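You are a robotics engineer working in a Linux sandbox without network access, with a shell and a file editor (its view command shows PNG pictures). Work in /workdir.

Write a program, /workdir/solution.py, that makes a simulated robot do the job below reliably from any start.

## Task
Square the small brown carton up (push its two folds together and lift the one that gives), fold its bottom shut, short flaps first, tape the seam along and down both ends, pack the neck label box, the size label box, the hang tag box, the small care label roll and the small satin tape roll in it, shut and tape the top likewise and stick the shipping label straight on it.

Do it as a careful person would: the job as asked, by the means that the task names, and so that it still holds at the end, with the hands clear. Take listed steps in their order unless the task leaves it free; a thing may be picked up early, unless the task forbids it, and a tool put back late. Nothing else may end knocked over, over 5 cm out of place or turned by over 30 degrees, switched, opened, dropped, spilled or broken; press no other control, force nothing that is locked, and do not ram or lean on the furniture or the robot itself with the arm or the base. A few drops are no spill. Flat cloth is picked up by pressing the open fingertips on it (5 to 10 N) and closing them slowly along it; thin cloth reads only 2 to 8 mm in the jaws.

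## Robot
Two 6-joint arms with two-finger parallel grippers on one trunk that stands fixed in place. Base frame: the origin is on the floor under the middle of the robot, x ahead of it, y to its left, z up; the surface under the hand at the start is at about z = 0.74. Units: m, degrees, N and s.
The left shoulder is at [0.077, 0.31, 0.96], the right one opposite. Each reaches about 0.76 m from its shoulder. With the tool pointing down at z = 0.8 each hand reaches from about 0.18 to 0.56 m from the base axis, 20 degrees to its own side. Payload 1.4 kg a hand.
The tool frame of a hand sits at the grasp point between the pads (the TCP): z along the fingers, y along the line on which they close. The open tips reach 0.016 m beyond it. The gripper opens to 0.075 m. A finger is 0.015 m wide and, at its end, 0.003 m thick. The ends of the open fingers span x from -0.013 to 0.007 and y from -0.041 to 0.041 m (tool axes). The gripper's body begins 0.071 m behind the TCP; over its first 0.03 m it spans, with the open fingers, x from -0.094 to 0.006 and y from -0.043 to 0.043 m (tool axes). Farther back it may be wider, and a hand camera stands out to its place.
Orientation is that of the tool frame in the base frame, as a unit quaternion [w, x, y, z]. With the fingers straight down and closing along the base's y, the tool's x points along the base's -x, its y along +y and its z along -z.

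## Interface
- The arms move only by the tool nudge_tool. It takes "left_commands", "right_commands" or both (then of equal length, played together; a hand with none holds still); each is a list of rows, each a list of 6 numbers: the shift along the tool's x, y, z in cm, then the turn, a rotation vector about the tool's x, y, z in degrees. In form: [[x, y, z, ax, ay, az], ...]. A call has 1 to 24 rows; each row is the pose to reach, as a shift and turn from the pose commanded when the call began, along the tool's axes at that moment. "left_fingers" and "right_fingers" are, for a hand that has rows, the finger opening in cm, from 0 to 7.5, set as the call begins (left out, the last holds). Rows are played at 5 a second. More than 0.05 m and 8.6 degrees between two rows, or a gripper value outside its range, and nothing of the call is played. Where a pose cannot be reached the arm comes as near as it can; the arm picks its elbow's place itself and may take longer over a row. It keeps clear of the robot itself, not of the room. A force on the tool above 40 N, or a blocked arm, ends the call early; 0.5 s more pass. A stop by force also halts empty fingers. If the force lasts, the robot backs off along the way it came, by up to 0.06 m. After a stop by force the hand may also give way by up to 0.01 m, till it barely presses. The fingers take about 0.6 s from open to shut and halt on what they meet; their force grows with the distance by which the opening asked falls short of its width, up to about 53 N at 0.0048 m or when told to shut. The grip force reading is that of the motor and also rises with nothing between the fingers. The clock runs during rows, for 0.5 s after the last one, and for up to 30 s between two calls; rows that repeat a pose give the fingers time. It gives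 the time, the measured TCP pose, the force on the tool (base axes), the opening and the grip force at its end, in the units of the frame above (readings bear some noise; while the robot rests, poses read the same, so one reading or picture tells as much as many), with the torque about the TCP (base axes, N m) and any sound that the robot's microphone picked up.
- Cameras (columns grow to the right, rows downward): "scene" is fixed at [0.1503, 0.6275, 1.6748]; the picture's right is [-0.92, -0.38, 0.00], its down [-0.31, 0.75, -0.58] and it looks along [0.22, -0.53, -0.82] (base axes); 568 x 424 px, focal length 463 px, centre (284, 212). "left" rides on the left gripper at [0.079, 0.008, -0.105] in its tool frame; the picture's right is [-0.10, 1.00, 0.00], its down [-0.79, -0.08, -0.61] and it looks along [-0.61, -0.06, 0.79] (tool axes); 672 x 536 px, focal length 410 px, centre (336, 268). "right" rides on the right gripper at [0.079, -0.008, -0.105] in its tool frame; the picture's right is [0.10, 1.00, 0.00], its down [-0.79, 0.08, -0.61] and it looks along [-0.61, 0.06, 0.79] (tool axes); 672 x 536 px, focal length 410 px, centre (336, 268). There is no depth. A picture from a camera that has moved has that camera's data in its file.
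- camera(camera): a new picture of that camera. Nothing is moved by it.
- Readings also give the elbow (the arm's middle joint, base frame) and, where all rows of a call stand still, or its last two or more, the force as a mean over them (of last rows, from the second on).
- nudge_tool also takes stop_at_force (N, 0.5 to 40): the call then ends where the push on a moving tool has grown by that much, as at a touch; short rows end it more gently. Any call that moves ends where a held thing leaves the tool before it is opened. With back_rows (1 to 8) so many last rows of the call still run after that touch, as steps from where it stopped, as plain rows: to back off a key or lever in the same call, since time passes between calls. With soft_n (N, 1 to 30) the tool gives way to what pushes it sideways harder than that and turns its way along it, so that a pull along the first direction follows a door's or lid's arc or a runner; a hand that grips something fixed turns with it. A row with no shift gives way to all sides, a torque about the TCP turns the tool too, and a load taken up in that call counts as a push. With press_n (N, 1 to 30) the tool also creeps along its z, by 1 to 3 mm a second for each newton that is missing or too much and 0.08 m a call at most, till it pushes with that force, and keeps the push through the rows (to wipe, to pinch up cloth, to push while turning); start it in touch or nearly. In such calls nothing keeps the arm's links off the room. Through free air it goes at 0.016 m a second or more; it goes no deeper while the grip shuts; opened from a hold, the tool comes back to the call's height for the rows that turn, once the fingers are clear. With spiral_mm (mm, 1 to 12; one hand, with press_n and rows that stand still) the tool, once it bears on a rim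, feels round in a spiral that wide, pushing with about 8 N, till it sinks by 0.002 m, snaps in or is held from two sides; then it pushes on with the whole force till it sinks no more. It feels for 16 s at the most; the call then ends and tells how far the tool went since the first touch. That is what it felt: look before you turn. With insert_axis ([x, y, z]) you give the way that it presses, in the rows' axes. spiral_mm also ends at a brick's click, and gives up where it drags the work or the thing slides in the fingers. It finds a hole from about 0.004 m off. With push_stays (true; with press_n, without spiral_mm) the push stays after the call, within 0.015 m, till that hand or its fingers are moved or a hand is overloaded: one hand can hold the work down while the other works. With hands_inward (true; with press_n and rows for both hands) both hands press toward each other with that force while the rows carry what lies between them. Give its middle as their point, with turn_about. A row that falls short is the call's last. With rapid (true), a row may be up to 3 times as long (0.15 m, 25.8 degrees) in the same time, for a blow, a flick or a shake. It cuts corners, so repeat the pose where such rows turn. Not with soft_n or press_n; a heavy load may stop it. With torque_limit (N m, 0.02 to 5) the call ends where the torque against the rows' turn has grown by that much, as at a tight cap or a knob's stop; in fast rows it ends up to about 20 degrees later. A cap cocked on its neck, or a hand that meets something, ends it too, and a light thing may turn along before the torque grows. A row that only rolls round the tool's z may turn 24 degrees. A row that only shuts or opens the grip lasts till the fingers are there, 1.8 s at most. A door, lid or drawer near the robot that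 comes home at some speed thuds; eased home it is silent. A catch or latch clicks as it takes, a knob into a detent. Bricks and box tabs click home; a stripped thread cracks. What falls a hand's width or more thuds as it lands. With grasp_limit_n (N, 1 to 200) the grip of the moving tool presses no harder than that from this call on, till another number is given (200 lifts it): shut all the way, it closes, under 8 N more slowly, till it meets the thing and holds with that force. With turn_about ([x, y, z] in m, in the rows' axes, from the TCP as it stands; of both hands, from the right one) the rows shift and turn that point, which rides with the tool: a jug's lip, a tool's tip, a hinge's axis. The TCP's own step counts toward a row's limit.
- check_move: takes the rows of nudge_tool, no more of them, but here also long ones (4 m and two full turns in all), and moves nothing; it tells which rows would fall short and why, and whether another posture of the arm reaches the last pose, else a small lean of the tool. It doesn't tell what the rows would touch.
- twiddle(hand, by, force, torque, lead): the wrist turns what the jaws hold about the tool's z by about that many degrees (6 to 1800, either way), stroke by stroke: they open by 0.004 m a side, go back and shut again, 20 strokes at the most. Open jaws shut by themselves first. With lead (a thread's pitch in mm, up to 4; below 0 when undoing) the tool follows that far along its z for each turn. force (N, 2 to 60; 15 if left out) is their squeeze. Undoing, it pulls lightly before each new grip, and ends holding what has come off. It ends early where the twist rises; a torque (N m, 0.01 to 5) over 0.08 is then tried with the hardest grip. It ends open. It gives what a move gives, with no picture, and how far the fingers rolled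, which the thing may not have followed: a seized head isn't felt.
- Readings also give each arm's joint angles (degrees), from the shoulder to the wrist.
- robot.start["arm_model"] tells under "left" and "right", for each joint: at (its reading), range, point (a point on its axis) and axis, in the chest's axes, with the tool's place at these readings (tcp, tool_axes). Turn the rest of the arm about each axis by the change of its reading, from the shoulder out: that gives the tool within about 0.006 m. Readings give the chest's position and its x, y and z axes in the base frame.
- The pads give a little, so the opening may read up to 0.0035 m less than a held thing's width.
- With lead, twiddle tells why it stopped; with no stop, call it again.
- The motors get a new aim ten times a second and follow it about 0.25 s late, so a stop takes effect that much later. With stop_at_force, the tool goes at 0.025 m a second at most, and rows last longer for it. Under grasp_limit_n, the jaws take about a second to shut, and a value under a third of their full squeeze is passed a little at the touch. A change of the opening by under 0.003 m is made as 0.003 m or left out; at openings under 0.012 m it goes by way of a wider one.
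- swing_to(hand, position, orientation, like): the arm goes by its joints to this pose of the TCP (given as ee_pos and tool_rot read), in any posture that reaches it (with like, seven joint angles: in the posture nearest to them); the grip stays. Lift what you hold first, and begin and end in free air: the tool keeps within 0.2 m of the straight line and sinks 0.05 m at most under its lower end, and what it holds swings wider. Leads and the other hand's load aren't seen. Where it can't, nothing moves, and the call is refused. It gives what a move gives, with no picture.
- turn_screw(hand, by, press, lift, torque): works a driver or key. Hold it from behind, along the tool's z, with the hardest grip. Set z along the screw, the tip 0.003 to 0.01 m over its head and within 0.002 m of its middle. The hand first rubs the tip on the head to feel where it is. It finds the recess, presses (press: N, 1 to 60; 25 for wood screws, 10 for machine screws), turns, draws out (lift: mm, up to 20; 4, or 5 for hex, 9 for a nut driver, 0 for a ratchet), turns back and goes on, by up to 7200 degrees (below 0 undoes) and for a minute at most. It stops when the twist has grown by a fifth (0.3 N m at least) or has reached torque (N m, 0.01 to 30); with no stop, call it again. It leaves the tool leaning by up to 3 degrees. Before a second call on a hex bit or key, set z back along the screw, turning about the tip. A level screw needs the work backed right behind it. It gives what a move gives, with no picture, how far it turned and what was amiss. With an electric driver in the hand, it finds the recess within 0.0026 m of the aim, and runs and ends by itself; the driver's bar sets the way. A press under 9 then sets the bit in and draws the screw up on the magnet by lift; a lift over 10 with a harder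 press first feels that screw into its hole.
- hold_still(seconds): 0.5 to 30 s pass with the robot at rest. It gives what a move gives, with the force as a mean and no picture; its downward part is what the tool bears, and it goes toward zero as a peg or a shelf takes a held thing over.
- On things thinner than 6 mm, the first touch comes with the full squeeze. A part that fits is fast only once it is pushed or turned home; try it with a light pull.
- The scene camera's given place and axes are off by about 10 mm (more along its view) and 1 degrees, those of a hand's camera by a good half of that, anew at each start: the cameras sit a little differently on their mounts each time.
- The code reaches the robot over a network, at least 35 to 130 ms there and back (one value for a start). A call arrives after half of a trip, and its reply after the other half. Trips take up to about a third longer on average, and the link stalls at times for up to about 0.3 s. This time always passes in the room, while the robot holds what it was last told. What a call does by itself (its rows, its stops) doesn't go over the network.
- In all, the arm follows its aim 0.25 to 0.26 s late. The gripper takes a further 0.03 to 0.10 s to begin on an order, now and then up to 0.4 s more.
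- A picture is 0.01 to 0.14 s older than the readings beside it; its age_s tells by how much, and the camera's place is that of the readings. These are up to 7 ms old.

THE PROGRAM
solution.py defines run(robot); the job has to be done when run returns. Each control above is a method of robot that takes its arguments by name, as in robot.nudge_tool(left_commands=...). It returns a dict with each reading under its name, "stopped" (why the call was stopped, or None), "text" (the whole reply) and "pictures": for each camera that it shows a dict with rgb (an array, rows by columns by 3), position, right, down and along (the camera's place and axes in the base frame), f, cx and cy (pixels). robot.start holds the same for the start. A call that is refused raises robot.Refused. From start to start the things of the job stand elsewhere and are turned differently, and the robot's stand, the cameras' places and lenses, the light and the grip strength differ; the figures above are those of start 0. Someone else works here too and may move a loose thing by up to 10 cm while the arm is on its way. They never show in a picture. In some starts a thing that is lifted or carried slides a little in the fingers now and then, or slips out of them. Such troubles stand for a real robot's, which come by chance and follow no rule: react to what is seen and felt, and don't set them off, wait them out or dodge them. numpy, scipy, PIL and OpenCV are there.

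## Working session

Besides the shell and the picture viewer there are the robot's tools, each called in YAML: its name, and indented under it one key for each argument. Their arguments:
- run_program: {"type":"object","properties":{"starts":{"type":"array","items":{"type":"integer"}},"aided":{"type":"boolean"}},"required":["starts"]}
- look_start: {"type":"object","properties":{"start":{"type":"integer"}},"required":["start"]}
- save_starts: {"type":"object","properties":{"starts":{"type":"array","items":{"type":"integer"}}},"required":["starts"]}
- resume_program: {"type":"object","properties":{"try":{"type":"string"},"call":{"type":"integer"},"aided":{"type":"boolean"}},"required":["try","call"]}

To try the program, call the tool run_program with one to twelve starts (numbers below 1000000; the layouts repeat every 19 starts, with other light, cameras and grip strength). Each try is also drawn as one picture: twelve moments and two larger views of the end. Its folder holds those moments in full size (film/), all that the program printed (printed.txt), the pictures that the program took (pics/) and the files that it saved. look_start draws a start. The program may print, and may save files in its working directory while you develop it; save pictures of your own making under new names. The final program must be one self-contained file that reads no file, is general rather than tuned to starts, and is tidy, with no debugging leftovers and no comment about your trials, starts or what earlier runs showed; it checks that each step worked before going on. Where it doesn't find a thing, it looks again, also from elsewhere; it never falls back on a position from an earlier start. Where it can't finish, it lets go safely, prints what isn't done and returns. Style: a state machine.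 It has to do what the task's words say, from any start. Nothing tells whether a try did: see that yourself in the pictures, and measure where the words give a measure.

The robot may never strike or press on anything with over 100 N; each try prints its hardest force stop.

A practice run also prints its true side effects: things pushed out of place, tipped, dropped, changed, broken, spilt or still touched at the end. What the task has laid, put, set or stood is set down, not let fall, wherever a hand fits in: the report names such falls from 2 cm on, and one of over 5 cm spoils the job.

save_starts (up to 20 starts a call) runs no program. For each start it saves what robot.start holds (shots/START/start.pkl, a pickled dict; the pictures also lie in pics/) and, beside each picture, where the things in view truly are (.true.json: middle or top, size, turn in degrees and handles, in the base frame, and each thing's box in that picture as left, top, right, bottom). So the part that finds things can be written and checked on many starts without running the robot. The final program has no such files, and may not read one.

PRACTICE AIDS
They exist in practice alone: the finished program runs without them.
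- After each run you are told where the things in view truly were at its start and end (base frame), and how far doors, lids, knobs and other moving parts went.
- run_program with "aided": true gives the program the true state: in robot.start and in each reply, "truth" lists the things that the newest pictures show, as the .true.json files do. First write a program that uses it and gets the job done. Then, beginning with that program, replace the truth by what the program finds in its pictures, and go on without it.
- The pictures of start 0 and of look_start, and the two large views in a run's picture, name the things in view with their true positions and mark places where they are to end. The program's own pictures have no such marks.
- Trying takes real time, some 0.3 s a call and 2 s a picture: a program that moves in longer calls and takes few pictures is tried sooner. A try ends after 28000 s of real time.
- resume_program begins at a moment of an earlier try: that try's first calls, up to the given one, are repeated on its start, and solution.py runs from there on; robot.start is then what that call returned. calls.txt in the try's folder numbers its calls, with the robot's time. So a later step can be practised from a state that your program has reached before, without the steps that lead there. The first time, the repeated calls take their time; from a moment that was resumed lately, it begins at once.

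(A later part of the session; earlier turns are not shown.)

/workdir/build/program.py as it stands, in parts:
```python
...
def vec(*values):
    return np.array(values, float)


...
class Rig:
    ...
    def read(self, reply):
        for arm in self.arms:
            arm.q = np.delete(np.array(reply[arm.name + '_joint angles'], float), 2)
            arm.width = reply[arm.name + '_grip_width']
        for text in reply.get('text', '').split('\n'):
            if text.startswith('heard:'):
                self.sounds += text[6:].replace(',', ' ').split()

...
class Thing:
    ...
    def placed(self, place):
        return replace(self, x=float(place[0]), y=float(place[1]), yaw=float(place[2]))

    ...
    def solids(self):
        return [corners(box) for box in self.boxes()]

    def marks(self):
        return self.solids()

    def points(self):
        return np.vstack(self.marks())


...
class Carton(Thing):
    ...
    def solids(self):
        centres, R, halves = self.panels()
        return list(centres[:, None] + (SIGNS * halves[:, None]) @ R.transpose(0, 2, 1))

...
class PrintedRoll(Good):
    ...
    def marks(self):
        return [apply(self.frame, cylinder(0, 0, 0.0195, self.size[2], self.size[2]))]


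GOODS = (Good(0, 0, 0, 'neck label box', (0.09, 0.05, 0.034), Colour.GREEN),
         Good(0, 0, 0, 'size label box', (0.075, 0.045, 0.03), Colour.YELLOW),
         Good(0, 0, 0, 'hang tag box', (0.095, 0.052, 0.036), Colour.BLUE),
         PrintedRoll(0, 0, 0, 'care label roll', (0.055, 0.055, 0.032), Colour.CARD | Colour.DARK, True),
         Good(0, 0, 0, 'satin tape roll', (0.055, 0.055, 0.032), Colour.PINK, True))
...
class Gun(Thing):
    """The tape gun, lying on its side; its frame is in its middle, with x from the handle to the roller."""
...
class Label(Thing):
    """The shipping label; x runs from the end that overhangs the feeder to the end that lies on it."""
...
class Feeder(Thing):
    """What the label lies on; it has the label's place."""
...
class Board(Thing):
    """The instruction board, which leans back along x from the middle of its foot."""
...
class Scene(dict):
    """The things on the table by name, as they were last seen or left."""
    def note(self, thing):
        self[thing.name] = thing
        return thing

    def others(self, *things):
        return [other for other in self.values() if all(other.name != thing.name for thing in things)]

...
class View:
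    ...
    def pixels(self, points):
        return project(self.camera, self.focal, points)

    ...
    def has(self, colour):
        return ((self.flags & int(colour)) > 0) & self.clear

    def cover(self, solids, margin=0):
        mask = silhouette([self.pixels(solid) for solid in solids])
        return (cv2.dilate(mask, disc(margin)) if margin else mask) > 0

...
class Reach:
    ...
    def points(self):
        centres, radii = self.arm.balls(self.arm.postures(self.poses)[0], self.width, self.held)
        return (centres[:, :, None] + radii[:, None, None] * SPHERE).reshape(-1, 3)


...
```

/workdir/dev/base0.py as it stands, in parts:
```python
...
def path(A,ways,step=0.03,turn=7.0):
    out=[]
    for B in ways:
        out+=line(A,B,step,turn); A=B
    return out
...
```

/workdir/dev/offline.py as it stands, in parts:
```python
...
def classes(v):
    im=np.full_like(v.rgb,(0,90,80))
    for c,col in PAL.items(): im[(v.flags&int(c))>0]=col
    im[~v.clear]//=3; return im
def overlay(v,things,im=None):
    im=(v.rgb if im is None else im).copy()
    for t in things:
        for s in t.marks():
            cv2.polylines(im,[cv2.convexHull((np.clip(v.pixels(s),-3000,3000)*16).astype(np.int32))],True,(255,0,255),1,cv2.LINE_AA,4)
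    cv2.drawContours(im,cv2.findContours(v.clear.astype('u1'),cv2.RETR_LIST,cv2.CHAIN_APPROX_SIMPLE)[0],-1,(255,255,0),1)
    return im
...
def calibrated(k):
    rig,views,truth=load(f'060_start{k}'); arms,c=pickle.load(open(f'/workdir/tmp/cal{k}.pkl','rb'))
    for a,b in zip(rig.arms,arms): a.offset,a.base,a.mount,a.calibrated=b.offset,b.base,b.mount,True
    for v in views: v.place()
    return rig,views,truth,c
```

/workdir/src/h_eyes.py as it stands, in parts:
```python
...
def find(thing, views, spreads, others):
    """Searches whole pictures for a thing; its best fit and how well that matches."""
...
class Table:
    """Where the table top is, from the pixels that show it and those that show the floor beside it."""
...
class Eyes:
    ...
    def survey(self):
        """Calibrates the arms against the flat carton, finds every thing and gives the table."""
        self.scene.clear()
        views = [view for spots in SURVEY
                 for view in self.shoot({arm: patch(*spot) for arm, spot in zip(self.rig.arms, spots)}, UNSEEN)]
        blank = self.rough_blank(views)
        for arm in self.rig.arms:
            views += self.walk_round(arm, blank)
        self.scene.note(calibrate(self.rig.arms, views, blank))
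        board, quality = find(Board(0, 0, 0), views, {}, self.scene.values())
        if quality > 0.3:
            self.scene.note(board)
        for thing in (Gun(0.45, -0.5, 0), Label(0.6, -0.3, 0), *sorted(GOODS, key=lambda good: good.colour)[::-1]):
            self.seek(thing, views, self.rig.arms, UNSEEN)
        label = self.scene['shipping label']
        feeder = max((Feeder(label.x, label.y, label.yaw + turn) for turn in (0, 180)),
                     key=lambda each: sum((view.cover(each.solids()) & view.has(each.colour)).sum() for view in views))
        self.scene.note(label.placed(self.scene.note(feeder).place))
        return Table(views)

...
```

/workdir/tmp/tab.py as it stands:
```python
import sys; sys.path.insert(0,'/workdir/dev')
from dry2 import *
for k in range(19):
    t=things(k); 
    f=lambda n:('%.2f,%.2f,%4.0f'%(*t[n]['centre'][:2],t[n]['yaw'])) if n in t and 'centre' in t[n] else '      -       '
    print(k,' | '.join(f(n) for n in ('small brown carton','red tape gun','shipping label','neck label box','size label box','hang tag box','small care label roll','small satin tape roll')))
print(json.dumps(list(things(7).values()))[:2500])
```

```bash
cd /workdir && sed -n 1,270p src/k_job.py
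```

```text
# ------------------------------------------------------------------------------------------------ the job

def require(condition, trouble):
    if not condition:
        raise Setback(trouble)


def near(thing, other, distance, angle):
    return math.dist(thing.place[:2], other.place[:2]) < distance and abs(wrap(thing.yaw - other.yaw)) < angle


class Job:
    """The state machine. A state is a method that does one step and returns the next state."""
    SETBACKS, VISITS = 4, 30
    STEPS = ('carton squared up', 'bottom shut and taped', 'goods packed', 'top shut and taped', 'label stuck on',
             'tape gun put back')

    def __init__(self, robot):
        self.rig, self.scene = Rig(robot), Scene()
        self.eyes, self.layout = Eyes(self.rig, self.scene), None
        self.arms = self.left, self.right = self.rig.arms
        self.state, self.done = self.survey, set()
        self.setbacks, self.visits = collections.Counter(), collections.Counter()
        self.unpacked, self.gun_home, self.taken_at = [good.name for good in GOODS], None, {}

    def run(self):
        while self.state:
            self.step()
        missing = [step for step in self.STEPS if step not in self.done]
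        print('Not done: ' + '; '.join(missing) if missing else 'The job is done.')

    def step(self):
        name = self.state.__name__
        key = name, len(self.done), len(self.unpacked)
        self.visits[key] += 1
        try:
            require(self.visits[key] <= self.VISITS, 'no headway')
            self.state = self.state()
        except Setback as setback:
            print(f'{name}: {setback}')
            self.setbacks[key] += 1
            self.let_go()
            self.state = self.after_setback(name) if self.setbacks[key] <= self.SETBACKS else self.after_failure(name)

    def after_setback(self, name):
        """Most states look first and can simply be tried again; the others go by way of one that does."""
        detours = {'square_up': self.review_tube, 'stand_up': self.review_tube,
                   'fold_short_flaps': self.review_flaps, 'fold_far_flap': self.review_flaps,
                   'fold_near_flap': self.review_flaps, 'tape': self.review_flaps}
        return detours.get(name, self.state)

    def after_failure(self, name):
        if name == 'withdraw':
            return None
        return self.return_gun if self.gun_home and name != 'return_gun' else self.withdraw

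    @property
    def carton(self):
        return self.scene['carton']

    @property
    def station(self):
        return self.layout.bottom if self.carton.stance == 'inverted' else self.layout.top

    # Moves that several states use.

    def play(self, *motions, **options):
        self.rig.play(*motions, **options)

    def move(self, goals, grip=None, past=()):
        self.rig.travel(goals, self.scene.boxes(*past), grip)

    def lift(self, *arms, height=0.04):
        """Takes the push off and draws the hands up, and back if they cannot go straight up."""
        def way_out(arm):
            T = arm.goal
            ends = [shifted(raised(T, height * up), -T[:3, 2] * height * (1 - up)) for up in (1, 0.5, 0)]
            return next((end for end in ends if arm.room(end) > 2), ends[-1])

        self.play(*(arm.to(way_out(arm), push=[ZERO]) for arm in arms))

    def check_lag(self, arm, limit, trouble):
        require(np.linalg.norm(arm.lag) < limit, trouble)

    def take(self, arm, T, width, held, load=None, limit=200):
        """Goes down from the hover, grips, lifts and makes sure that the thing has come along."""
        self.play(arm.to(raised(T, 0.025), T))
        self.play(arm.stay(5, grip=0.0), grasp_limit_n=limit)
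        require(abs(arm.width - width) < 0.007, 'the fingers did not close on the thing')
        arm.held, arm.load, self.taken_at[arm] = held, load, T
        self.play(arm.to(raised(T, 0.05)))
        require(abs(arm.width - width) < 0.007, 'the thing slipped out')

    def release(self, arm, opening):
        arm.load = None
        self.play(arm.stay(1))
        self.play(arm.stay(3, grip=min(opening, OPEN)), grasp_limit_n=200)
        arm.held = None

    def put(self, arm, T, past=()):
        """Sets what the hand holds down on the table."""
        width = arm.width
        self.move({arm: raised(T, 0.05)}, past=past)
        require(abs(arm.width - width) < 0.007, 'the thing slipped out')
        self.play(arm.to(raised(T, 0.002), step=0.012))
        self.release(arm, width + 0.024)
        self.lift(arm, height=0.055)

    def let_go(self):
        for arm in self.arms:
            with contextlib.suppress(Setback):
                if arm.held is not None and arm.width > 0.01:
                    self.put(arm, self.taken_at[arm])
            arm.held = arm.load = None
        with contextlib.suppress(Setback):
            self.play(*(arm.stay(3, [ZERO], min(OPEN, arm.width + 0.015)) for arm in self.arms), grasp_limit_n=200)
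        for arm in self.arms:
            with contextlib.suppress(Setback):
                self.lift(arm)

    def pick(self, grasp):
        arm, good = grasp.arm, grasp.good
        other = self.rig.other(arm)
        self.move({arm: raised(grasp.pose(good), HOVER), other: other.rest}, grasp.opening)
        good = self.eyes.glance(good, arm)
        T = grasp.pose(good)
        self.take(arm, T, good.size[1], good.balls(T), limit=15)
        return good

    def relocate(self, grasp, place):
        good = self.pick(grasp)
        self.put(grasp.arm, grasp.pose(place), [good])
        self.eyes.glance(self.scene.note(place), grasp.arm)

    # The states.

    def survey(self):
        for arm in self.arms:
            self.rig.synchronise(arm, 0.005)
        table = self.eyes.survey()
        self.layout = Layout(self.rig, self.scene, table)
        return self.clear_space

    def clear_space(self):
        """Moves the goods out of the room that the carton and the hands need."""
        self.layout.reserve([self.carton, *self.layout.route(self.carton)])
        blocking = [self.scene[name] for name in self.unpacked if self.layout.blocks(self.scene[name])]
        if not blocking:
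            return self.drag_blank
        for good in blocking:
            if relocation := self.layout.relocation(good, clearing=True):
                self.relocate(*relocation)
                return self.clear_space
        print('some goods stay close to the carton')
        return self.drag_blank

    def drag_blank(self):
        """Slides the flat carton to its station under the fingertips of both hands."""
        blank = self.eyes.look(self.carton, self.arms)
        if near(blank, self.layout.blank, 0.018, 6):
            return self.square_up
        route = [blank, *self.layout.route(blank)]
        ways = {arm: self.layout.dragging(arm, route) for arm in self.arms}
        self.move({arm: raised(way[0], 0.04) for arm, way in ways.items()}, 0.0)
        self.play(*(arm.to(way[0]) for arm, way in ways.items()))
        self.play(*(arm.stay(2, -4 * EZ) for arm in self.arms))
        strides = {arm: np.diff(np.array(way)[:, :3, 3], axis=0) for arm, way in ways.items()}
        self.scene.note(route[-1])
        self.play(*(arm.along(way[1:], [2.8 * d / max(np.linalg.norm(d), 0.004) - 4 * EZ for d in strides[arm]])
                    for arm, way in ways.items()))
        self.lift(*self.arms)
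        return self.drag_blank

    def square_up(self):
        """Pushes the two folds together and lifts the right one, well past square since the card springs back."""
        tube, left, right = self.carton, self.left, self.right
        inward = {arm: tube.toward(-EY * arm.side) for arm in self.arms}
        guides = {left: fence_pose, right: arc_pose}
        beside = {arm: shifted(guides[arm](tube, 2), -0.011 * inward[arm] - 0.001 * EZ) for arm in self.arms}
        self.move({arm: raised(T, 0.04) for arm, T in beside.items()}, 0.0)
        self.play(*(arm.to(T, step=0.012) for arm, T in beside.items()))
        self.play(*(arm.stay(2, -3.5 * EZ) for arm in self.arms))
        floor = {arm: np.clip(arm.lag[2], -0.004, 0.004) for arm in self.arms}

        def guided(arm, wall):
            return raised(guides[arm](tube, wall), floor[arm])

        def squeeze(arm, wall):
            return inward[arm] * np.interp(wall, (8, 14, 25, 50, 100), (25, 20, 8, 3, 2)) - EZ * (arm is left)

        self.play(*(arm.to(guided(arm, tube.wall), step=0.004, push=[2 * inward[arm]]) for arm in self.arms))
        self.play(*(arm.stay(8, squeeze(arm, tube.wall)) for arm in self.arms))
        stages = [tube.wall] + [wall for wall in (8, 14, 25, 50, OVERBEND) if wall > tube.wall + 1]
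        for start, end in zip(stages, stages[1:]):
            walls = steps(start, end, 1.5 if end < 15 else 3)
            self.play(*(arm.along([guided(arm, wall) for wall in walls], [squeeze(arm, wall) for wall in walls])
                        for arm in self.arms))
            require(right.lag @ inward[right] < 0.03, 'the fingertips slid off the fold')
        self.scene.note(replace(tube, wall=SPRUNG))
        self.rig.wait(1)
        self.play(right.along([guided(right, wall) for wall in steps(OVERBEND, 40, 4)], ZERO))
        self.play(*(arm.to(shifted(arm.goal, 0.04 * EZ - 0.05 * inward[arm]), push=[ZERO]) for arm in self.arms))
        return self.review_tube

    def review_tube(self):
        """Sees how far the tube has got: still flat, open, or standing."""
        stood = stood_up(self.layout.blank)
        lying = self.carton if self.carton.stance == 'lying' else replace(self.layout.blank, wall=SPRUNG)
        tube = self.eyes.look(self.carton, self.arms, [stood, replace(lying, wall=8.0), lying], wall=12)
        if tube.stance != 'lying':
            return self.bring_to_station
        if tube.wall > 38:
            return self.stand_up
        if tube.wall < 6:
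            self.scene.note(replace(tube, wall=2.0))
            return self.drag_blank
        return self.square_up

    def stand_up(self):
        """Pinches the upper bottom flap and swings the tube up to stand on its top flaps."""
        right, stood = self.right, stood_up(self.layout.blank)
        entry, swing, way_out = self.layout.righting(self.carton, stood)
        self.move({self.left: self.left.rest, right: entry[0]}, 0.06)
        self.play(right.to(*entry[1:], step=0.02))
        self.play(right.along(padded(line(entry[-1], swing[0], 0.012), 6), grip=0.0))
        require(right.width > 0.001, 'the fingers missed the flap')
        self.scene.note(stood)
        self.play(right.to(*swing[1:-1], step=0.018))
        self.play(right.to(swing[-1], step=0.01))
        self.play(right.stay(3, grip=0.04))
        self.play(right.to(*way_out))
        return self.review_tube

    def bring_to_station(self):
        """Carries the carton by its short flaps to where it is shut, and sets its corners square."""
        carton, station = self.carton, self.station
        if near(carton, station, 0.02, 6) and abs(carton.wall - 90) < 6:
            self.done.add('carton squared up')
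            return self.park_gun
        lift, pull = (0.012, 2 * EZ) if carton.stance == 'upright' else (0.006, ZERO)
        self.move({arm: pinch_pose(arm, carton, HOVER) for arm in self.arms}, 0.04)
        self.play(*(arm.to(pinch_pose(arm, carton)) for arm in self.arms))
        self.play(*(arm.stay(4, grip=0.0) for arm in self.arms))
        require(min(arm.width for arm in self.arms) > 0.001, 'the fingers missed a flap')
        self.play(*(arm.to(pinch_pose(arm, carton, lift), step=0.006, push=pull) for arm in self.arms))
        stops = [replace(station, wall=91.0)]
        if carton.wall < 80:
            stops.insert(0, sheared(stood_up(self.layout.blank)))
        for stop in stops:
            route = passing(self.carton, stop)
            self.scene.note(stop)
            self.play(*(arm.along([pinch_pose(arm, each, lift) for each in route]) for arm in self.arms))
            if stop is not stops[-1]:
                self.rig.wait(7)
        self.play(*(arm.to(pinch_pose(arm, self.carton), step=0.006, push=ZERO) for arm in self.arms))
        self.play(*(arm.stay(3, grip=0.04) for arm in self.arms))
        self.lift(*self.arms, height=HOVER)
        return self.review_station

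    def review_station(self):
        self.eyes.look(self.carton, self.arms, wall=5)
        return self.bring_to_station

    def swing_gun(self, place):
        """Turns the gun on the table by its handle."""
        right = self.right
        gun = self.eyes.look(self.scene['tape gun'], [right])
        self.gun_home = self.gun_home or gun
        if near(gun, place, 0.02, 8):
            return True
```

```bash
cd /workdir && sed -n 270,520p src/k_job.py; cat tmp/t4.py dev/offline.py dev/dry2.py dev/build.py
```

```text
            return True
        self.move({right: raised(gun.frame @ TURNING_GRIP, 0.06)}, 0.05)
        start, end = gun.frame @ TURNING_GRIP, place.frame @ TURNING_GRIP
        self.play(right.to(start))
        self.play(right.stay(4, grip=0.0))
        require(abs(right.width - HANDLE) < 0.005, 'the fingers missed the handle')
        self.scene.note(place)
        self.play(right.to(raised(start, 0.02), raised(end, 0.02), end, step=0.012))
        self.play(right.stay(3, grip=0.05))
        self.lift(right, height=0.06)
        return False

    def park_gun(self):
        return self.fold_short_flaps if self.swing_gun(self.layout.parked) else self.park_gun

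    def begin_fold(self, arm, fold, angle=0.0):
        T = fold.pose(self.carton, angle)
        self.move({arm: raised(T, 0.018)}, 0.0)
        self.play(arm.to(T, step=0.009, push=-2.5 * EZ))

    def fold_short_flaps(self):
        """Creases the right flap well past shut, then folds the left one and holds both down with one hand."""
        left, right = self.left, self.right
        self.move({left: left.rest})
        carton, past_shut = self.carton, 112 if self.carton.stance == 'inverted' else 105
        self.begin_fold(right, RIGHT_FOLD)
        for start, end in ((0, 20), (20, 60), (60, past_shut)):
            self.play(RIGHT_FOLD.press(right, carton, start, end))
        self.check_lag(right, 0.03, 'the right flap did not fold')
        self.rig.wait(3)
        self.play(right.along([RIGHT_FOLD.pose(carton, angle) for angle in steps(past_shut, 40, 12)], [ZERO]))
        carton = self.eyes.look(replace(carton, right=62.0), [left])
        self.begin_fold(right, LEFT_FOLD)
        for start, end in ((0, 20), (20, 60), (60, 98)):
            self.play(LEFT_FOLD.press(right, carton, start, end))
        self.play(right.to(BRIDGE.pose(carton, 100), step=0.01, push=BRIDGE.push(carton, 100)))
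        self.check_lag(right, 0.03, 'the left flap did not fold')
        self.scene.note(replace(carton, right=92.0, left=92.0))
        return self.fold_far_flap

    def fold_far_flap(self):
        """Folds the far flap over the short ones; the right hand leaves them and pins it."""
        left, right = self.left, self.right
        carton = self.carton
        start = min(carton.far, 40)
        self.begin_fold(left, FAR_FOLD, start)
        if start < 20:
            self.play(FAR_FOLD.press(left, carton, start, 25))
        self.play(FAR_FOLD.press(left, carton, max(start, 25), 45))
        self.check_lag(left, 0.03, 'the far flap is stuck')
        if right.push.any():
            T = raised(right.goal, 0.06)
            self.play(right.to(T, shifted(T, carton.toward((-0.02, -0.04, 0.05))), step=0.02, push=[ZERO]))
        self.play(FAR_FOLD.press(left, carton, 45, 93))
        self.check_lag(left, 0.03, 'the far flap did not fold')
        self.scene.note(replace(carton, far=90.0, right=90.0, left=90.0))
        self.move({right: raised(pin_pose(carton), 0.025)}, 0.0)
        self.play(right.to(pin_pose(carton), step=0.008))
        self.play(right.stay(2, -8 * EZ))
        self.lift(left)
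        return self.fold_near_flap

    def fold_near_flap(self):
        """Folds the near flap and keeps both shut with the left hand, across the seam."""
        left, right = self.left, self.right
        carton = self.eyes.look(self.carton, [left], far=8)
        require(carton.far > 75, 'the far flap sprang up')
        start = min(carton.near, 40)
        self.begin_fold(left, NEAR_FOLD, start)
        self.play(NEAR_FOLD.press(left, carton, start, 46))
        self.play(NEAR_FOLD.press(left, carton, 46, 90))
        self.play(left.stay(3, -13 * EZ), right.to(raised(right.goal, 0.04), push=[ZERO]))
        carton = self.eyes.look(carton.shut(), [right], near=8, far=8)
        require(min(carton.near, carton.far) > 76, 'the long flaps sprang up')
        self.scene.note(carton.shut())
        return self.tape

    def review_flaps(self):
        """Sees which flaps are still open after a setback."""
        carton = self.carton
        states = [replace(carton, near=near_angle, far=far_angle, right=short, left=short)
                  for near_angle, far_angle, short in ((0, 0, 0), (0, 0, 60), (0, 45, 85), (45, 45, 85), (90, 90, 90))]
        carton = self.eyes.look(carton, self.arms, states, near=12, far=12)
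        if min(carton.near, carton.far) > 76:
            self.scene.note(carton.shut())
            return self.check_tape
        return self.fold_far_flap if carton.far > 25 else self.fold_short_flaps

    def tape(self):
        """Rolls one strip up the right end, along the seam and down the left end."""
        left, right, carton = self.left, self.right, self.carton
        gun = self.eyes.look(self.scene['tape gun'], [right])
        T = gun.frame @ TAPING_GRIP
        self.move({right: raised(T, 0.06)}, 0.05)
        self.take(right, T, HANDLE, GUN_BALLS, GUN_LOAD)
        self.move({right: taping_pose(carton, *TAPE_RISE[0, :3])}, past=[gun])
        if not left.push.any():
            self.pin(self.layout.anchor(carton), [gun])
        self.rig.sounds.clear()
        for part in (TAPE_RISE[:4], TAPE_RISE[3:6], TAPE_RISE[5:]):
            self.play(rolling(right, carton, part, 0.012))
        self.lift(left, height=0.02)
        self.pin(self.layout.anchor(carton), [gun])
        for part in (TAPE_FALL[:4], TAPE_FALL[3:8], TAPE_FALL[7:], TAPE_CUT):
            self.play(rolling(right, carton, part, 0.007))
        self.lift(left, height=0.02)
        self.move({left: left.rest}, past=[gun])
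        self.put(right, T, [gun])
        return self.check_tape

    def pin(self, T, past):
        self.move({self.left: raised(T, 0.02)}, 0.0, past)
        self.play(self.left.to(T, step=0.008))
        self.play(self.left.stay(2, -13 * EZ))

    def check_tape(self):
        carton = self.eyes.look(self.carton, self.arms, near=8, far=8)
        if min(carton.near, carton.far) < 76:
            return self.review_flaps
        carton = self.scene.note(carton.shut())
        for arm in self.arms:
            end = arm.side * (LENGTH / 2 + CARD)
            seam = lattice([block((-0.012, min(0, end), LID), (0.012, max(0, end), LID), carton.frame)], 0.008)
            tail = lattice([block((-0.012, end, LID - 0.028), (0.012, end, LID - 0.004), carton.frame)], 0.008)
            for points, normal in ((seam, EZ), (tail, carton.toward(EY * arm.side))):
                self.eyes.share(points, normal, Colour.TAPE, arm)
        self.done.add('bottom shut and taped' if carton.stance == 'inverted' else 'top shut and taped')
        return self.turn_over if carton.stance == 'inverted' else self.stick_label

    def slide(self, station):
        """Slides and turns the shut carton between both hands."""
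        carton = self.carton
        force = 2.5 if carton.stance == 'inverted' else 4.0
        route = passing(carton, station, turn=4.5)

        def squeeze(arm, each):
            return each.toward(unit(EX - EY)) * force * arm.side

        self.move({arm: cage_pose(arm, carton, 0.015, 0.04) for arm in self.arms}, 0.05)
        self.play(*(arm.to(cage_pose(arm, carton, 0.015), cage_pose(arm, carton), step=0.012) for arm in self.arms))
        self.play(*(arm.stay(2, squeeze(arm, carton)) for arm in self.arms))
        self.scene.note(station)
        self.play(*(arm.along([cage_pose(arm, each) for each in route], [squeeze(arm, each) for each in route])
                    for arm in self.arms))
        self.play(*(arm.to(cage_pose(arm, station, 0.015), cage_pose(arm, station, 0.015, 0.04), push=[ZERO])
                    for arm in self.arms))
        return self.eyes.look(station, self.arms)

    def turn_over(self):
        """Lifts the carton between both hands, rolls it half a turn and sets it on its taped bottom."""
        carton = self.carton
        if not near(carton, self.layout.spit, 0.02, 8):
            self.slide(self.layout.spit.shut())
            return self.turn_over

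        def through(stages, **options):
            self.play(*(arm.along([spit_pose(arm, carton, *stage) for stage in stages], **options) for arm in self.arms))

        self.move({arm: spit_pose(arm, carton, SPIT_GRIP, 0, 0.02) for arm in self.arms}, 0.0)
        through([(SPIT_GRIP, 0, out) for out in steps(0.02, 0, 0.007)])
        self.play(*(arm.stay(3, carton.toward(-13 * EY * arm.side)) for arm in self.arms))
        through([(height, 0) for height in steps(SPIT_GRIP, SPIT_CLEAR, 0.012)])
        self.scene.note(replace(carton.opened(), stance='upright'))
        through([(SPIT_CLEAR, roll) for roll in steps(0, SPIT_ROLL, 6.9)])
        through([(height, SPIT_ROLL) for height in steps(SPIT_CLEAR, SPIT_DOWN, 0.01)])
        through([(SPIT_DOWN + 0.005, SPIT_ROLL - 5, out) for out in steps(0, 0.025, 0.01)], push=[ZERO])
        return self.review_turn

    def review_turn(self):
        carton = self.eyes.look(self.carton, self.arms, [replace(self.carton.shut(), stance='inverted')])
        return self.pack if carton.stance == 'upright' else self.turn_over

    def pack(self):
        """Packs the next good; one that stands awkwardly is first put down somewhere handier."""
        if not self.unpacked:
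            self.done.add('goods packed')
            return self.review_station
        left, carton, good = self.left, self.carton, self.scene[self.unpacked[0]]
        grasp = self.layout.packing_grasp(good)
        if grasp is None:
            relocation = self.layout.relocation(good, clearing=False)
            require(relocation, f'the {good.name} is out of reach')
            self.relocate(*relocation)
            return self.pack
        good = self.pick(grasp)
        berthed = BERTHS[good.name].holding(good, carton)
        T, opening = grasp.pose(berthed), good.size[1] + 0.012
        way = threaded(left, shifted(T, carton.toward((0, 0.006, 0.006))), opening, left.held, carton)
        self.move({left: way[-1]}, past=[good])
        require(abs(left.width - good.size[1]) < 0.007, 'the thing slipped out')
        self.play(left.along(way[::-1] + [raised(T, 0.003), T]))
        self.check_lag(left, 0.02, f'the {good.name} did not go in')
        self.release(left, opening)
        del self.scene[self.unpacked.pop(0)]
        self.play(left.along(way))
        self.rig.photograph(left)
        return self.pack

    def stick_label(self):
        """Peels the label off its feeder, lays its free end on the far flap, lets go and presses it down."""
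        left, right, carton = self.left, self.right, self.carton
        self.move({left: left.rest})
        label = self.eyes.look(self.scene['shipping label'], [right])
        slant = self.layout.label_slant(label, carton)
        before, pinch, *way_off = peeling_poses(label, slant)
        self.move({right: before}, 0.03)
        self.play(right.to(pinch, step=0.01))
        self.play(right.stay(4, grip=0.0))
        self.play(right.to(*way_off, step=0.01))
        self.move({right: laying_pose(carton, slant, 0.04), left: raised(dab_pose(carton, 0.06), 0.06)}, 0.0, [label])
        self.play(right.to(laying_pose(carton, slant, -0.008), step=0.01))
        self.dab(0.035)
        self.play(right.stay(3, grip=0.015))
        T = shifted(laying_pose(carton, slant, 0), carton.toward((-0.012, -0.035, 0)))
        self.play(right.to(T, shifted(T, carton.toward((-0.045, -0.035, 0.04))), step=0.01))
        self.scene.note(Label(*carton.at(LABEL_ACROSS, 0, 0)[:2], carton.yaw + 90, TABLE + 2 * LID))
        self.move({right: right.rest})
        for along, across in ((0, 0), (-0.036, 0.018), (-0.036, -0.018), (0.036, -0.018), (0.036, 0.018)):
            self.dab(along, across)
        self.lift(left)
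        return self.check_label

    def dab(self, along, across=0.0):
        T = dab_pose(self.carton, along, across)
        self.play(self.left.to(raised(self.left.goal, 0.012), raised(T, 0.012), T, push=[ZERO]))
        self.play(self.left.stay(2, -5 * EZ))

    def check_label(self):
        meant = self.scene['shipping label']
        label = self.eyes.look(meant, [self.left])
        require(near(label, meant, 0.03, 10), 'the label is not where it should be')
        self.done.add('label stuck on')
        return self.return_gun

    def return_gun(self):
        if not self.swing_gun(self.gun_home):
            return self.return_gun
        self.done.add('tape gun put back')
        return self.withdraw

    def withdraw(self):
        self.move({arm: arm.rest for arm in self.arms})


def run(robot):
    Job(robot).run()
import sys; sys.path.insert(0,'/workdir/dev')
from offline import *
ims=[]
for k in map(int,sys.argv[1:]):
    rig,views,truth,c=calibrated(k); t=time.process_time(); sc=Scene(); sc.note(c)
    for th in (Board(0,0,0),Gun(.45,-.5,0),Label(.6,-.3,0),*sorted(GOODS,key=lambda g:g.colour)[::-1]):
        f,q=find(th,views,{},sc.others(th)); T=next((v for n,v in truth.items() if th.name in n and 'inside' not in n),None)
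        if q>.3: sc.note(f)
        print(k,th.name,round(q,2),f.place*vec(1000,1000,1),T and (T['centre'][:2],T['yaw']),round(time.process_time()-t,1))
    tb=Table(views); pickle.dump((sc,tb),open(f'/workdir/tmp/scene{k}.pkl','wb'))
    im=np.zeros((420,672,3),'u1'); px=lambda P:np.c_[(.8-P[:,1])*380,(1-P[:,0])*380].astype(np.int32)
    G=np.stack(np.meshgrid(1-np.arange(420)/380,.8-np.arange(672)/380,indexing='ij'),-1); im[tb.margin(G)>0]=(90,120,170)
    for th in sc.values():
        for s in th.solids(): cv2.polylines(im,[cv2.convexHull(px(s))],True,(255,200,0),1)
    ims+=[im,overlay(views[1],sc.values())]
sheet(ims,4,.55)
import sys,pickle,time; sys.path.insert(0,'/workdir/build')
import program
from program import *
np.set_printoptions(suppress=True,precision=2,linewidth=220)
def load(run):
    data,truth,start=pickle.load(open(f'/workdir/runs/{run}/views.pkl','rb'))
    class R: pass
    R.start=start; rig=Rig(R); views=[]
    for h,p,ql,qr,w in data:
        rig.left.q,rig.right.q=ql,qr; arm=getattr(rig,h); arm.width=w; views.append(View(p,arm,rig.other(arm)))
    return rig,views,truth
PAL={Colour.FLOOR:(0,90,0),Colour.TABLE:(90,120,170),Colour.CARD:(150,100,40),Colour.TAPE:(255,140,0),Colour.RED:(255,0,0),Colour.PINK:(255,120,220),Colour.GREEN:(0,220,0),Colour.YELLOW:(255,255,0),Colour.BLUE:(0,0,255),Colour.WHITE:(255,255,255),Colour.DARK:(40,40,40)}
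def classes(v):
    im=np.full_like(v.rgb,(0,90,80))
    for c,col in PAL.items(): im[(v.flags&int(c))>0]=col
    im[~v.clear]//=3; return im
def overlay(v,things,im=None):
    im=(v.rgb if im is None else im).copy()
    for t in things:
        for s in t.marks():
            cv2.polylines(im,[cv2.convexHull((np.clip(v.pixels(s),-3000,3000)*16).astype(np.int32))],True,(255,0,255),1,cv2.LINE_AA,4)
    cv2.drawContours(im,cv2.findContours(v.clear.astype('u1'),cv2.RETR_LIST,cv2.CHAIN_APPROX_SIMPLE)[0],-1,(255,255,0),1)
    return im
def sheet(ims,cols=3,scale=.75,out='/workdir/tmp/m.png'):
    ims=[cv2.resize(i[:420],None,fx=scale,fy=scale,interpolation=cv2.INTER_AREA) for i in ims]; ims+=[ims[0]*0]*(-len(ims)%cols)
    cv2.imwrite(out,np.vstack([np.hstack(ims[i:i+cols]) for i in range(0,len(ims),cols)])[...,::-1])
def rough(views):
    p,area=max((b for v in views for b in v.blobs(v.has(Colour.CARD),TABLE)),key=lambda b:b[1])
    ev=[Evidence(v,Carton(0,0,0)) for v in views]
    return max((search(Carton(*(p+rot_z(y)@EY*.075)[:2],y),ev,dict(x=.04,y=.04,yaw=15)) for y in (-50,-25,0,25,50)),key=lambda r:r[1])[0]
def calibrated(k):
    rig,views,truth=load(f'060_start{k}'); arms,c=pickle.load(open(f'/workdir/tmp/cal{k}.pkl','rb'))
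    for a,b in zip(rig.arms,arms): a.offset,a.base,a.mount,a.calibrated=b.offset,b.base,b.mount,True
    for v in views: v.place()
    return rig,views,truth,c
"""python dev/dry2.py FILE K : runs FILE on an ideal fake robot with the layout of start K (blank pictures unless rendered)."""
import sys,os,runpy,pickle,glob,json; sys.path.insert(0,'/workdir/build')
from program import *
def things(k):
    seen={}
    for f in glob.glob(f'/workdir/shots/{k}/pics/*.true.json'):
        d=json.load(open(f))
        for t in (d if isinstance(d,list) else d.get('things',d)): seen[t['name']]=t
    return seen
class Fake:
    class Refused(Exception): pass
    def __init__(s,k):
        st=pickle.load(open(f'/workdir/shots/{k}/start.pkl','rb')); s.t=0; s.truth=things(k); s.rig=None; s.arm={h:Arm(h) for h in ('left','right')}; s.calls=0
        s.T={h:a.nominal(np.delete(np.array(st[h+'_joint angles']),2)) for h,a in s.arm.items()}; s.w=dict(left=.075,right=.075)
        s.lens={h:inverse(s.T[h])@camera_pose(st['pictures'][h]) for h in s.T}; s.start={**s.reply(),'pictures':st['pictures']}
    def reply(s):
        r=dict(time_s=round(s.t,1),stopped=None,text='',truth=list(s.truth.values())); s.calls+=1
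        for h,a in s.arm.items(): r.update({h+'_joint angles':np.insert(a.postures(s.T[h])[0][0],2,0),h+'_grip_width':s.w[h]})
        return r
    def nudge_tool(s,**k):
        for h in s.T:
            if h+'_commands' in k: x=k[h+'_commands'][-1]; s.T[h]=s.T[h]@pose(turned(x[3:]),np.array(x[:3])/100); n=len(k[h+'_commands'])
            if h+'_fingers' in k: s.w[h]=k[h+'_fingers']/100
        s.t+=n*.2+.6; return s.reply()
    def swing_to(s,hand,position,orientation): s.T[hand]=pose(Rotation.from_quat(np.roll(orientation,-1)).as_matrix(),position); s.t+=1; return s.reply()
    def hold_still(s,seconds): s.t+=seconds; return s.reply()
    def camera(s,camera):
        T=s.T[camera]@s.lens[camera]; im=np.full((536,672,3),(120,140,165),'u1'); c=s.truth['small brown carton']
        im[silhouette([project(T,410.2,x) for x in Carton(*c['centre'][:2],c['yaw']+90).solids()])>0]=(150,120,85)
        return dict(truth=list(s.truth.values()),pictures={camera:dict(rgb=im,right=T[:3,0],down=T[:3,1],along=T[:3,2],position=T[:3,3],f=410.2)})
if __name__=='__main__':
    f=os.path.abspath(sys.argv[1]); os.makedirs('/workdir/tmp/dry',exist_ok=True); os.chdir('/workdir/tmp/dry')
    R=Fake(int(sys.argv[2])); runpy.run_path(f)['run'](R); print('dry ok, t=',R.t,R.calls)
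"""python dev/build.py [final] : concatenates src/*.py to build/program.py (and to solution.py with 'final')."""
import glob,sys
text=''.join(open(f).read().rstrip('\n').lstrip('\n')+'\n\n\n' for f in sorted(glob.glob('/workdir/src/*.py'))).rstrip('\n')+'\n'
open('/workdir/build/program.py','w').write(text)
if 'final' in sys.argv: open('/workdir/solution.py','w').write(text)
compile(text,'program.py','exec'); print(text.count('\n'),'lines; longest',max(map(len,text.split('\n'))))
```

View /workdir/start0/pics/000_scene.png

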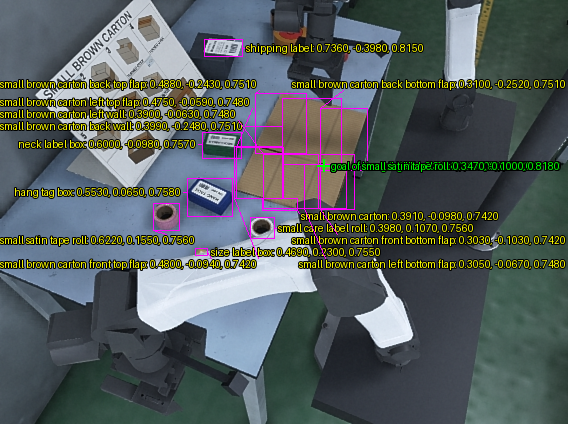

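```bash
cd /workdir && python tmp/tab.py 2>&1 | head -40; ls dev; nproc; free -g | head -2; ls runs/060_start1; tail -5 runs/060_start1/calls.txt
```

```text
0 0.39,-0.10, -87 |       -        | 0.74,-0.40, -77 | 0.60,-0.10,  15 | 0.47,0.23,  -1 | 0.55,0.07,  -7 | 0.40,0.11,  32 | 0.62,0.15, -75
1 0.26,-0.20,-116 |       -        | 0.19,-0.53,-156 | 0.32,0.02,  42 | 0.42,0.10,   9 | 0.43,-0.31,-178 | 0.56,-0.11, -15 | 0.51,-0.24, -67
2 0.46,0.01,-100 |       -        | 0.70,-0.26, -77 | 0.52,0.24,  44 | 0.35,0.35,-109 | 0.47,0.44, 141 | 0.39,0.23,-144 | 0.63,0.28, -70
3 0.42,-0.01, -90 |       -        | 0.58,-0.34, -90 | 0.30,0.38,-133 | 0.32,0.21,  57 | 0.49,0.14,  -1 | 0.59,0.23, 124 | 0.61,-0.02, -65
4 0.30,0.10, -68 |       -        | 0.55,-0.24,-111 |       -        | 0.30,0.37,-107 | 0.46,0.34,-160 | 0.42,0.50,  71 | 0.55,0.18,   5
5 0.44,-0.13, -74 |       -        | 0.63,-0.40,-117 | 0.51,0.10,  74 | 0.60,0.04, -98 | 0.53,0.25,   2 | 0.40,0.09, -67 | 0.36,0.18,-109
6 0.34,0.01,-123 |       -        | 0.50,-0.22, -92 | 0.41,0.20, -78 | 0.21,0.43, -60 | 0.43,0.45, -14 | 0.39,0.33, -14 | 0.25,0.28, 135
7 0.34,-0.00, -87 |       -        | 0.67,-0.32, -88 | 0.32,0.18, -19 | 0.36,0.43,-167 | 0.58,0.00, -90 | 0.42,0.27, -94 | 0.65,0.30, -13
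8 0.47,-0.07, -94 |       -        | 0.79,-0.37, -92 | 0.45,0.21, -88 | 0.70,0.23, 112 | 0.73,-0.07,  53 | 0.53,0.10, 179 | 0.64,0.06,  59
9 0.35,0.05, -92 |       -        | 0.65,-0.27, -98 | 0.33,0.41,-146 | 0.58,0.44,-122 | 0.46,0.24, 116 | 0.35,0.28, -72 | 0.45,0.37,-168
10 0.37,-0.03, -82 |       -        | 0.60,-0.30, -93 | 0.34,0.21,  81 | 0.22,0.18, -72 | 0.52,0.12,-171 |       -        | 0.49,0.37,  29
11 0.42,-0.08, -86 | 0.38,-0.49, -11 | 0.60,-0.41,-103 | 0.56,0.24,  61 | 0.27,0.25,-112 | 0.35,0.12,  98 | 0.39,0.28, 178 | 0.52,0.11,  46
12 0.32,0.01, -71 |       -        | 0.51,-0.29, -72 | 0.35,0.20, 178 | 0.28,0.33,   1 | 0.27,0.42, 157 | 0.53,0.15,  29 | 0.44,0.35,-160
13       -        |       -        | 0.70,-0.25,-104 | 0.48,0.26, 143 | 0.51,0.42, 114 | 0.63,0.24, 171 | 0.67,0.10,-109 | 0.37,0.34,  92
14 0.40,0.01, -87 |       -        | 0.67,-0.23,-107 | 0.38,0.35, 173 | 0.62,0.16,-144 | 0.66,0.04,  31 | 0.62,0.35, -60 | 0.44,0.22,-117
15 0.46,0.05,-103 |       -        | 0.67,-0.21,-105 | 0.45,0.32, -94 | 0.48,0.48,  13 | 0.33,0.33,  -5 | 0.56,0.23, -81 | 0.57,0.35, -72
16 0.47,-0.03, -83 |       -        | 0.65,-0.32, -63 | 0.50,0.18,-170 | 0.69,0.25, 117 | 0.34,0.27,  54 | 0.39,0.15, -14 | 0.66,0.11,   9
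17 0.39,0.01, -64 |       -        | 0.52,-0.36,-112 | 0.36,0.34,-123 | 0.22,0.21,-110 | 0.33,0.20, -53 | 0.57,0.10,-126 | 0.44,0.22, -14
18 0.33,0.00, -96 |       -        | 0.51,-0.27, -68 | 0.39,0.38, 164 | 0.41,0.23, 143 | 0.24,0.20, -70 | 0.56,0.42,-103 | 0.53,0.32, 172
[{"name": "small brown carton", "centre": [0.335, -0.004, 0.742], "size": [0.22, 0.101, 0.004], "yaw": -87.0, "tilt": 0, "foot_top_z": [0.74, 0.743], "box": [150, 47, 214, 185]}, {"name": "neck label box", "centre": [0.322, 0.181, 0.757], "size": [0.09, 0.05, 0.034], "yaw": -19.0, "tilt": 0, "foot_top_z": [0.74, 0.774], "box": [238, 18, 323, 170]}, {"name": "small brown carton inside", "top": [0.29, -0.006, 0.818], "size": [0.208, 0.138], "yaw": -87.0}, {"name": "size label box", "centre": [0.365, 0.431, 0.755], "size": [0.075, 0.045, 0.03], "yaw": -167.0, "tilt": 0, "foot_top_z": [0.74, 0.77], "box": [576, 25, 668, 155]}, {"name": "hang tag box", "centre": [0.584, 0.002, 0.758], "size": [0.095, 0.052, 0.036], "yaw": -90.0, "tilt": 0, "foot_top_z": [0.74, 0.776]}, {"name": "small care label roll", "centre": [0.416, 0.265, 0.756], "size": [0.055, 0.056, 0.032], "yaw": -94.0, "tilt": 0, "foot_top_z": [0.74, 0.772], "box": [371, 156, 444, 232]}, {"name": "small satin tape roll", "centre": [0.654, 0.303, 0.756], "size": [0.055, 0.056, 0.032], "yaw": -13.0, "tilt": 0, "foot_top_z": [0.74, 0.772], "box": [427, 351, 450, 401]}, {"name": "shipping label", "centre": [0.667, -0.318, 0.815], "size": [0.064, 0.1, 0.0], "yaw": -88.0, "tilt": 0, "foot_top_z": [0.814, 0.816]}, {"name": "small brown carton front bottom flap", "centre": [0.246, -0.008, 0.742], "handles": [[0.214, 0.026, 0.742]], "moves": "turns", "axis": [-0.05, 1.0, 0.0], "pivot": [0.284, -0.006, 0.742], "now": 0.0, "shut_open": [90.0, 0.0], "box":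 [128, 0, 151, 49]}, {"name": "small brown carton left bottom flap", "centre": [0.248, 0.027, 0.748], "handles": [[0.22, 0.001, 0.749]], "moves": "turns", "axis": [0.05, -1.0, 0.03], "pivot": [0.286, 0.029, 0.748], "now": 0.0, "shut_open": [90.0, 0.0], "box": [0, 0, 152, 100]}, {"name": "small brown carton left wall", "centre": [0.333, 0.032, 0.748], "moves": "turns", "axis": [-1.0, -0.05, 0.0], "pivot": [0.337, -0.043, 0.749], "now": 2.0, "shut_open": [90.0, 0.0], "box": [0, 55, 212, 226]}, {"name": "small brown carton back bottom flap", "centre": [0.254, -0.158, 0.751], "handles": [[0.226, -0.195, 0.751]], "moves": "turns", "axis": [0.05, -1.0, 0.0], "pivot": [0.292, -0.156, 0.751], "now": 0.0, "shut_open": [90.0, 0.0]}, {"name": "small brown carton back wall", "centre": [0.343, -0.153, 0.751], "moves": "turns", "axis": [-1.0, -0.05, 0.0], "pivot": [0.349, -0.263, 0.749], "now": 178.0, "shut_open": [90.0, 0.0], "box": [0, 174, 44, 240]}, {"name": "small brown 
__pycache__
base0.py
build.py
calfit.py
calfit2.py
calfit3.py
crop.py
ctl.py
dry.py
dry2.py
exp046.py
fitfric.py
geo.py
gun.py
label.py
mont.py
offline.py
ov.py
pack.py
plan.py
steps.py
top.py
2
               total        used        free      shared  buff/cache   available
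Mem:               3           0           3           0           0           3
calls.txt
film
film.png
pics
printed.txt
solution.py
views.pkl
43 67.7 s camera
44 70.0 s nudge_tool
45 70.1 s camera
46 72.0 s nudge_tool
47 72.1 s camera
```

```bash
cd /workdir && python - <<'E'
import re
p='src/h_eyes.py'; s=open(p).read()
s=s.replace("""        for thing in (Gun(0.45, -0.5, 0), Label(0.6, -0.3, 0), *sorted(GOODS, key=lambda good: good.colour)[::-1]):
""","""        plainest_first = sorted(GOODS, key=lambda good: isinstance(good, PrintedRoll))
        for thing in (Gun(0.45, -0.5, 0), Label(0.6, -0.3, 0), *plainest_first):
""")
open(p,'w').write(s)
E
python dev/build.py && cat > tmp/t4.py <<'E'
import sys; sys.path.insert(0,'/workdir/dev')
from offline import *
ims=[]
def crop(v,th,things):
    px=v.pixels(th.points()); c=px.mean(0); r=max(45,np.ptp(px,axis=0).max()*.75)
    out=[]
    for im in (overlay(v,[th]),overlay(v,[th],classes(v))):
        M=np.array([[110/r,0,110-c[0]*110/r],[0,110/r,110-c[1]*110/r]]); out.append(cv2.warpAffine(im,M,(220,220)))
    return np.hstack(out)
rows=[]
for k in map(int,sys.argv[1:]):
    rig,views,truth,c=calibrated(k); t=time.process_time(); sc=Scene(); sc.note(c); row=[]
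    for th in (Board(0,0,0),Gun(.45,-.5,0),Label(.6,-.3,0),*sorted(GOODS,key=lambda g:isinstance(g,PrintedRoll))):
        f,q=find(th,views,{},sc.others(th)); T=next((v for n,v in truth.items() if th.name in n and 'inside' not in n),None)
        if q>.3: sc.note(f)
        print(k,th.name,round(q,2),f.place*vec(1000,1000,1),T and (T['centre'][:2],T['yaw']),round(time.process_time()-t,1))
        if isinstance(th,(Gun,Label,PrintedRoll)):
            v=max(views,key=lambda v:(v.cover(f.marks())&v.has(f.colour)).sum()); row.append(crop(v,f,sc))
    rows.append(np.hstack(row))
    lab=sc['shipping label']
    fe=max((Feeder(lab.x,lab.y,lab.yaw+turn) for turn in (0,180)),key=lambda e:sum((v.cover(e.solids())&v.has(e.colour)).sum() for v in views))
    sc.note(lab.placed(sc.note(fe).place))
    tb=Table(views); pickle.dump((sc,tb),open(f'/workdir/tmp/scene{k}.pkl','wb'))
cv2.imwrite('/workdir/tmp/m.png',np.vstack(rows)[...,::-1])
E
python tmp/t4.py 1 5 6 8 11
```

```text
2405 lines; longest 123
1 board 0.96 [ 510.98 -374.87  -42.31] None 0.2
1 tape gun 0.58 [  -5.48 -679.91   47.63] None 0.5
1 shipping label 0.61 [ 199.82 -528.31  -66.07] ([0.194, -0.531], -156.0) 0.9
1 neck label box 0.8 [319.95  25.88  42.53] ([0.318, 0.024], 42.0) 1.1
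1 size label box 0.74 [425.   107.65   9.09] ([0.423, 0.1], 9.0) 1.2
1 hang tag box 0.93 [ 436.26 -309.82    1.54] ([0.432, -0.31], -178.0) 1.4
1 satin tape roll 0.91 [ 516.04 -239.38    0.  ] ([0.511, -0.24], -67.0) 1.5
1 care label roll 0.72 [ 559.96 -106.93    0.  ] ([0.555, -0.107], -15.0) 1.8
5 board 0.89 [ 766.55 -104.96   -3.65] None 0.2
5 tape gun 0.68 [ 482.65 -607.1   -13.19] ([0.489, -0.601], -10.0) 0.6
5 shipping label 0.71 [ 624.15 -416.27  -27.74] ([0.627, -0.404], -117.0) 1.1
5 neck label box 0.75 [514.13  90.6   72.4 ] ([0.505, 0.1], 74.0) 1.2
5 size label box 0.9 [602.88  29.    80.38] ([0.597, 0.041], -98.0) 1.4
5 hang tag box 0.77 [539.04 236.49   0.89] ([0.528, 0.247], 2.0) 1.5
5 satin tape roll 0.91 [367.52 178.45   0.  ] ([0.359, 0.185], -109.0) 1.6
5 care label roll 0.21 [260.53  71.31   0.  ] ([0.397, 0.094], -67.0) 1.9
6 board 0.81 [625.86 234.51  -4.28] None 0.2
6 tape gun 0.86 [ 331.74 -423.07   -9.13] ([0.321, -0.42], -8.0) 0.4
6 shipping label 0.53 [ 513.03 -226.66   -1.95] ([0.502, -0.223], -92.0) 0.8
6 neck label box 0.88 [423.4  205.07 -78.44] ([0.41, 0.203], -78.0) 1.0
6 size label box 0.78 [225.74 437.15 -61.24] ([0.212, 0.432], -60.0) 1.1
6 hang tag box 0.74 [442.64 457.26 -14.05] ([0.427, 0.453], -14.0) 1.3
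6 satin tape roll 0.89 [265.76 279.82   0.  ] ([0.252, 0.277], 135.0) 1.4
6 care label roll 0.64 [402.55 333.73   0.  ] ([0.389, 0.331], -14.0) 1.7
8 board 0.62 [818.64 -28.38   2.12] None 0.3
8 tape gun 0.65 [ 579.62 -509.85    5.92] ([0.575, -0.51], 8.0) 0.8
8 shipping label 0.85 [ 791.36 -368.33   -2.75] ([0.786, -0.368], -92.0) 1.0
8 neck label box 0.91 [457.12 207.85 -88.11] ([0.448, 0.207], -88.0) 1.2
8 size label box 0.79 [707.62 231.86 -69.18] ([0.697, 0.232], 112.0) 1.3
8 hang tag box 0.81 [734.86 -75.63  52.7 ] ([0.726, -0.075], 53.0) 1.4
8 satin tape roll 0.91 [647.14  56.46   0.  ] ([0.64, 0.057], 59.0) 1.6
8 care label roll 0.6 [535.58 104.04   0.  ] ([0.528, 0.102], 179.0) 1.9
11 board 0.92 [ 645.4  -106.34    0.85] None 0.3
11 tape gun 0.8 [ 379.15 -491.23  -11.78] ([0.382, -0.491], -11.0) 0.4
11 shipping label 0.61 [ 596.79 -409.02  -13.31] ([0.599, -0.407], -103.0) 0.9
11 neck label box 0.84 [563.24 242.94  60.69] ([0.559, 0.243], 61.0) 1.1
11 size label box 0.83 [267.92 256.94  67.56] ([0.266, 0.254], -112.0) 1.2
11 hang tag box 0.85 [355.18 115.91 -82.22] ([0.353, 0.115], 98.0) 1.3
11 satin tape roll 0.91 [520.81 113.02   0.  ] ([0.517, 0.112], 46.0) 1.5
11 care label roll 0.58 [388.88 277.36   0.  ] ([0.385, 0.277], 178.0) 1.8
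```

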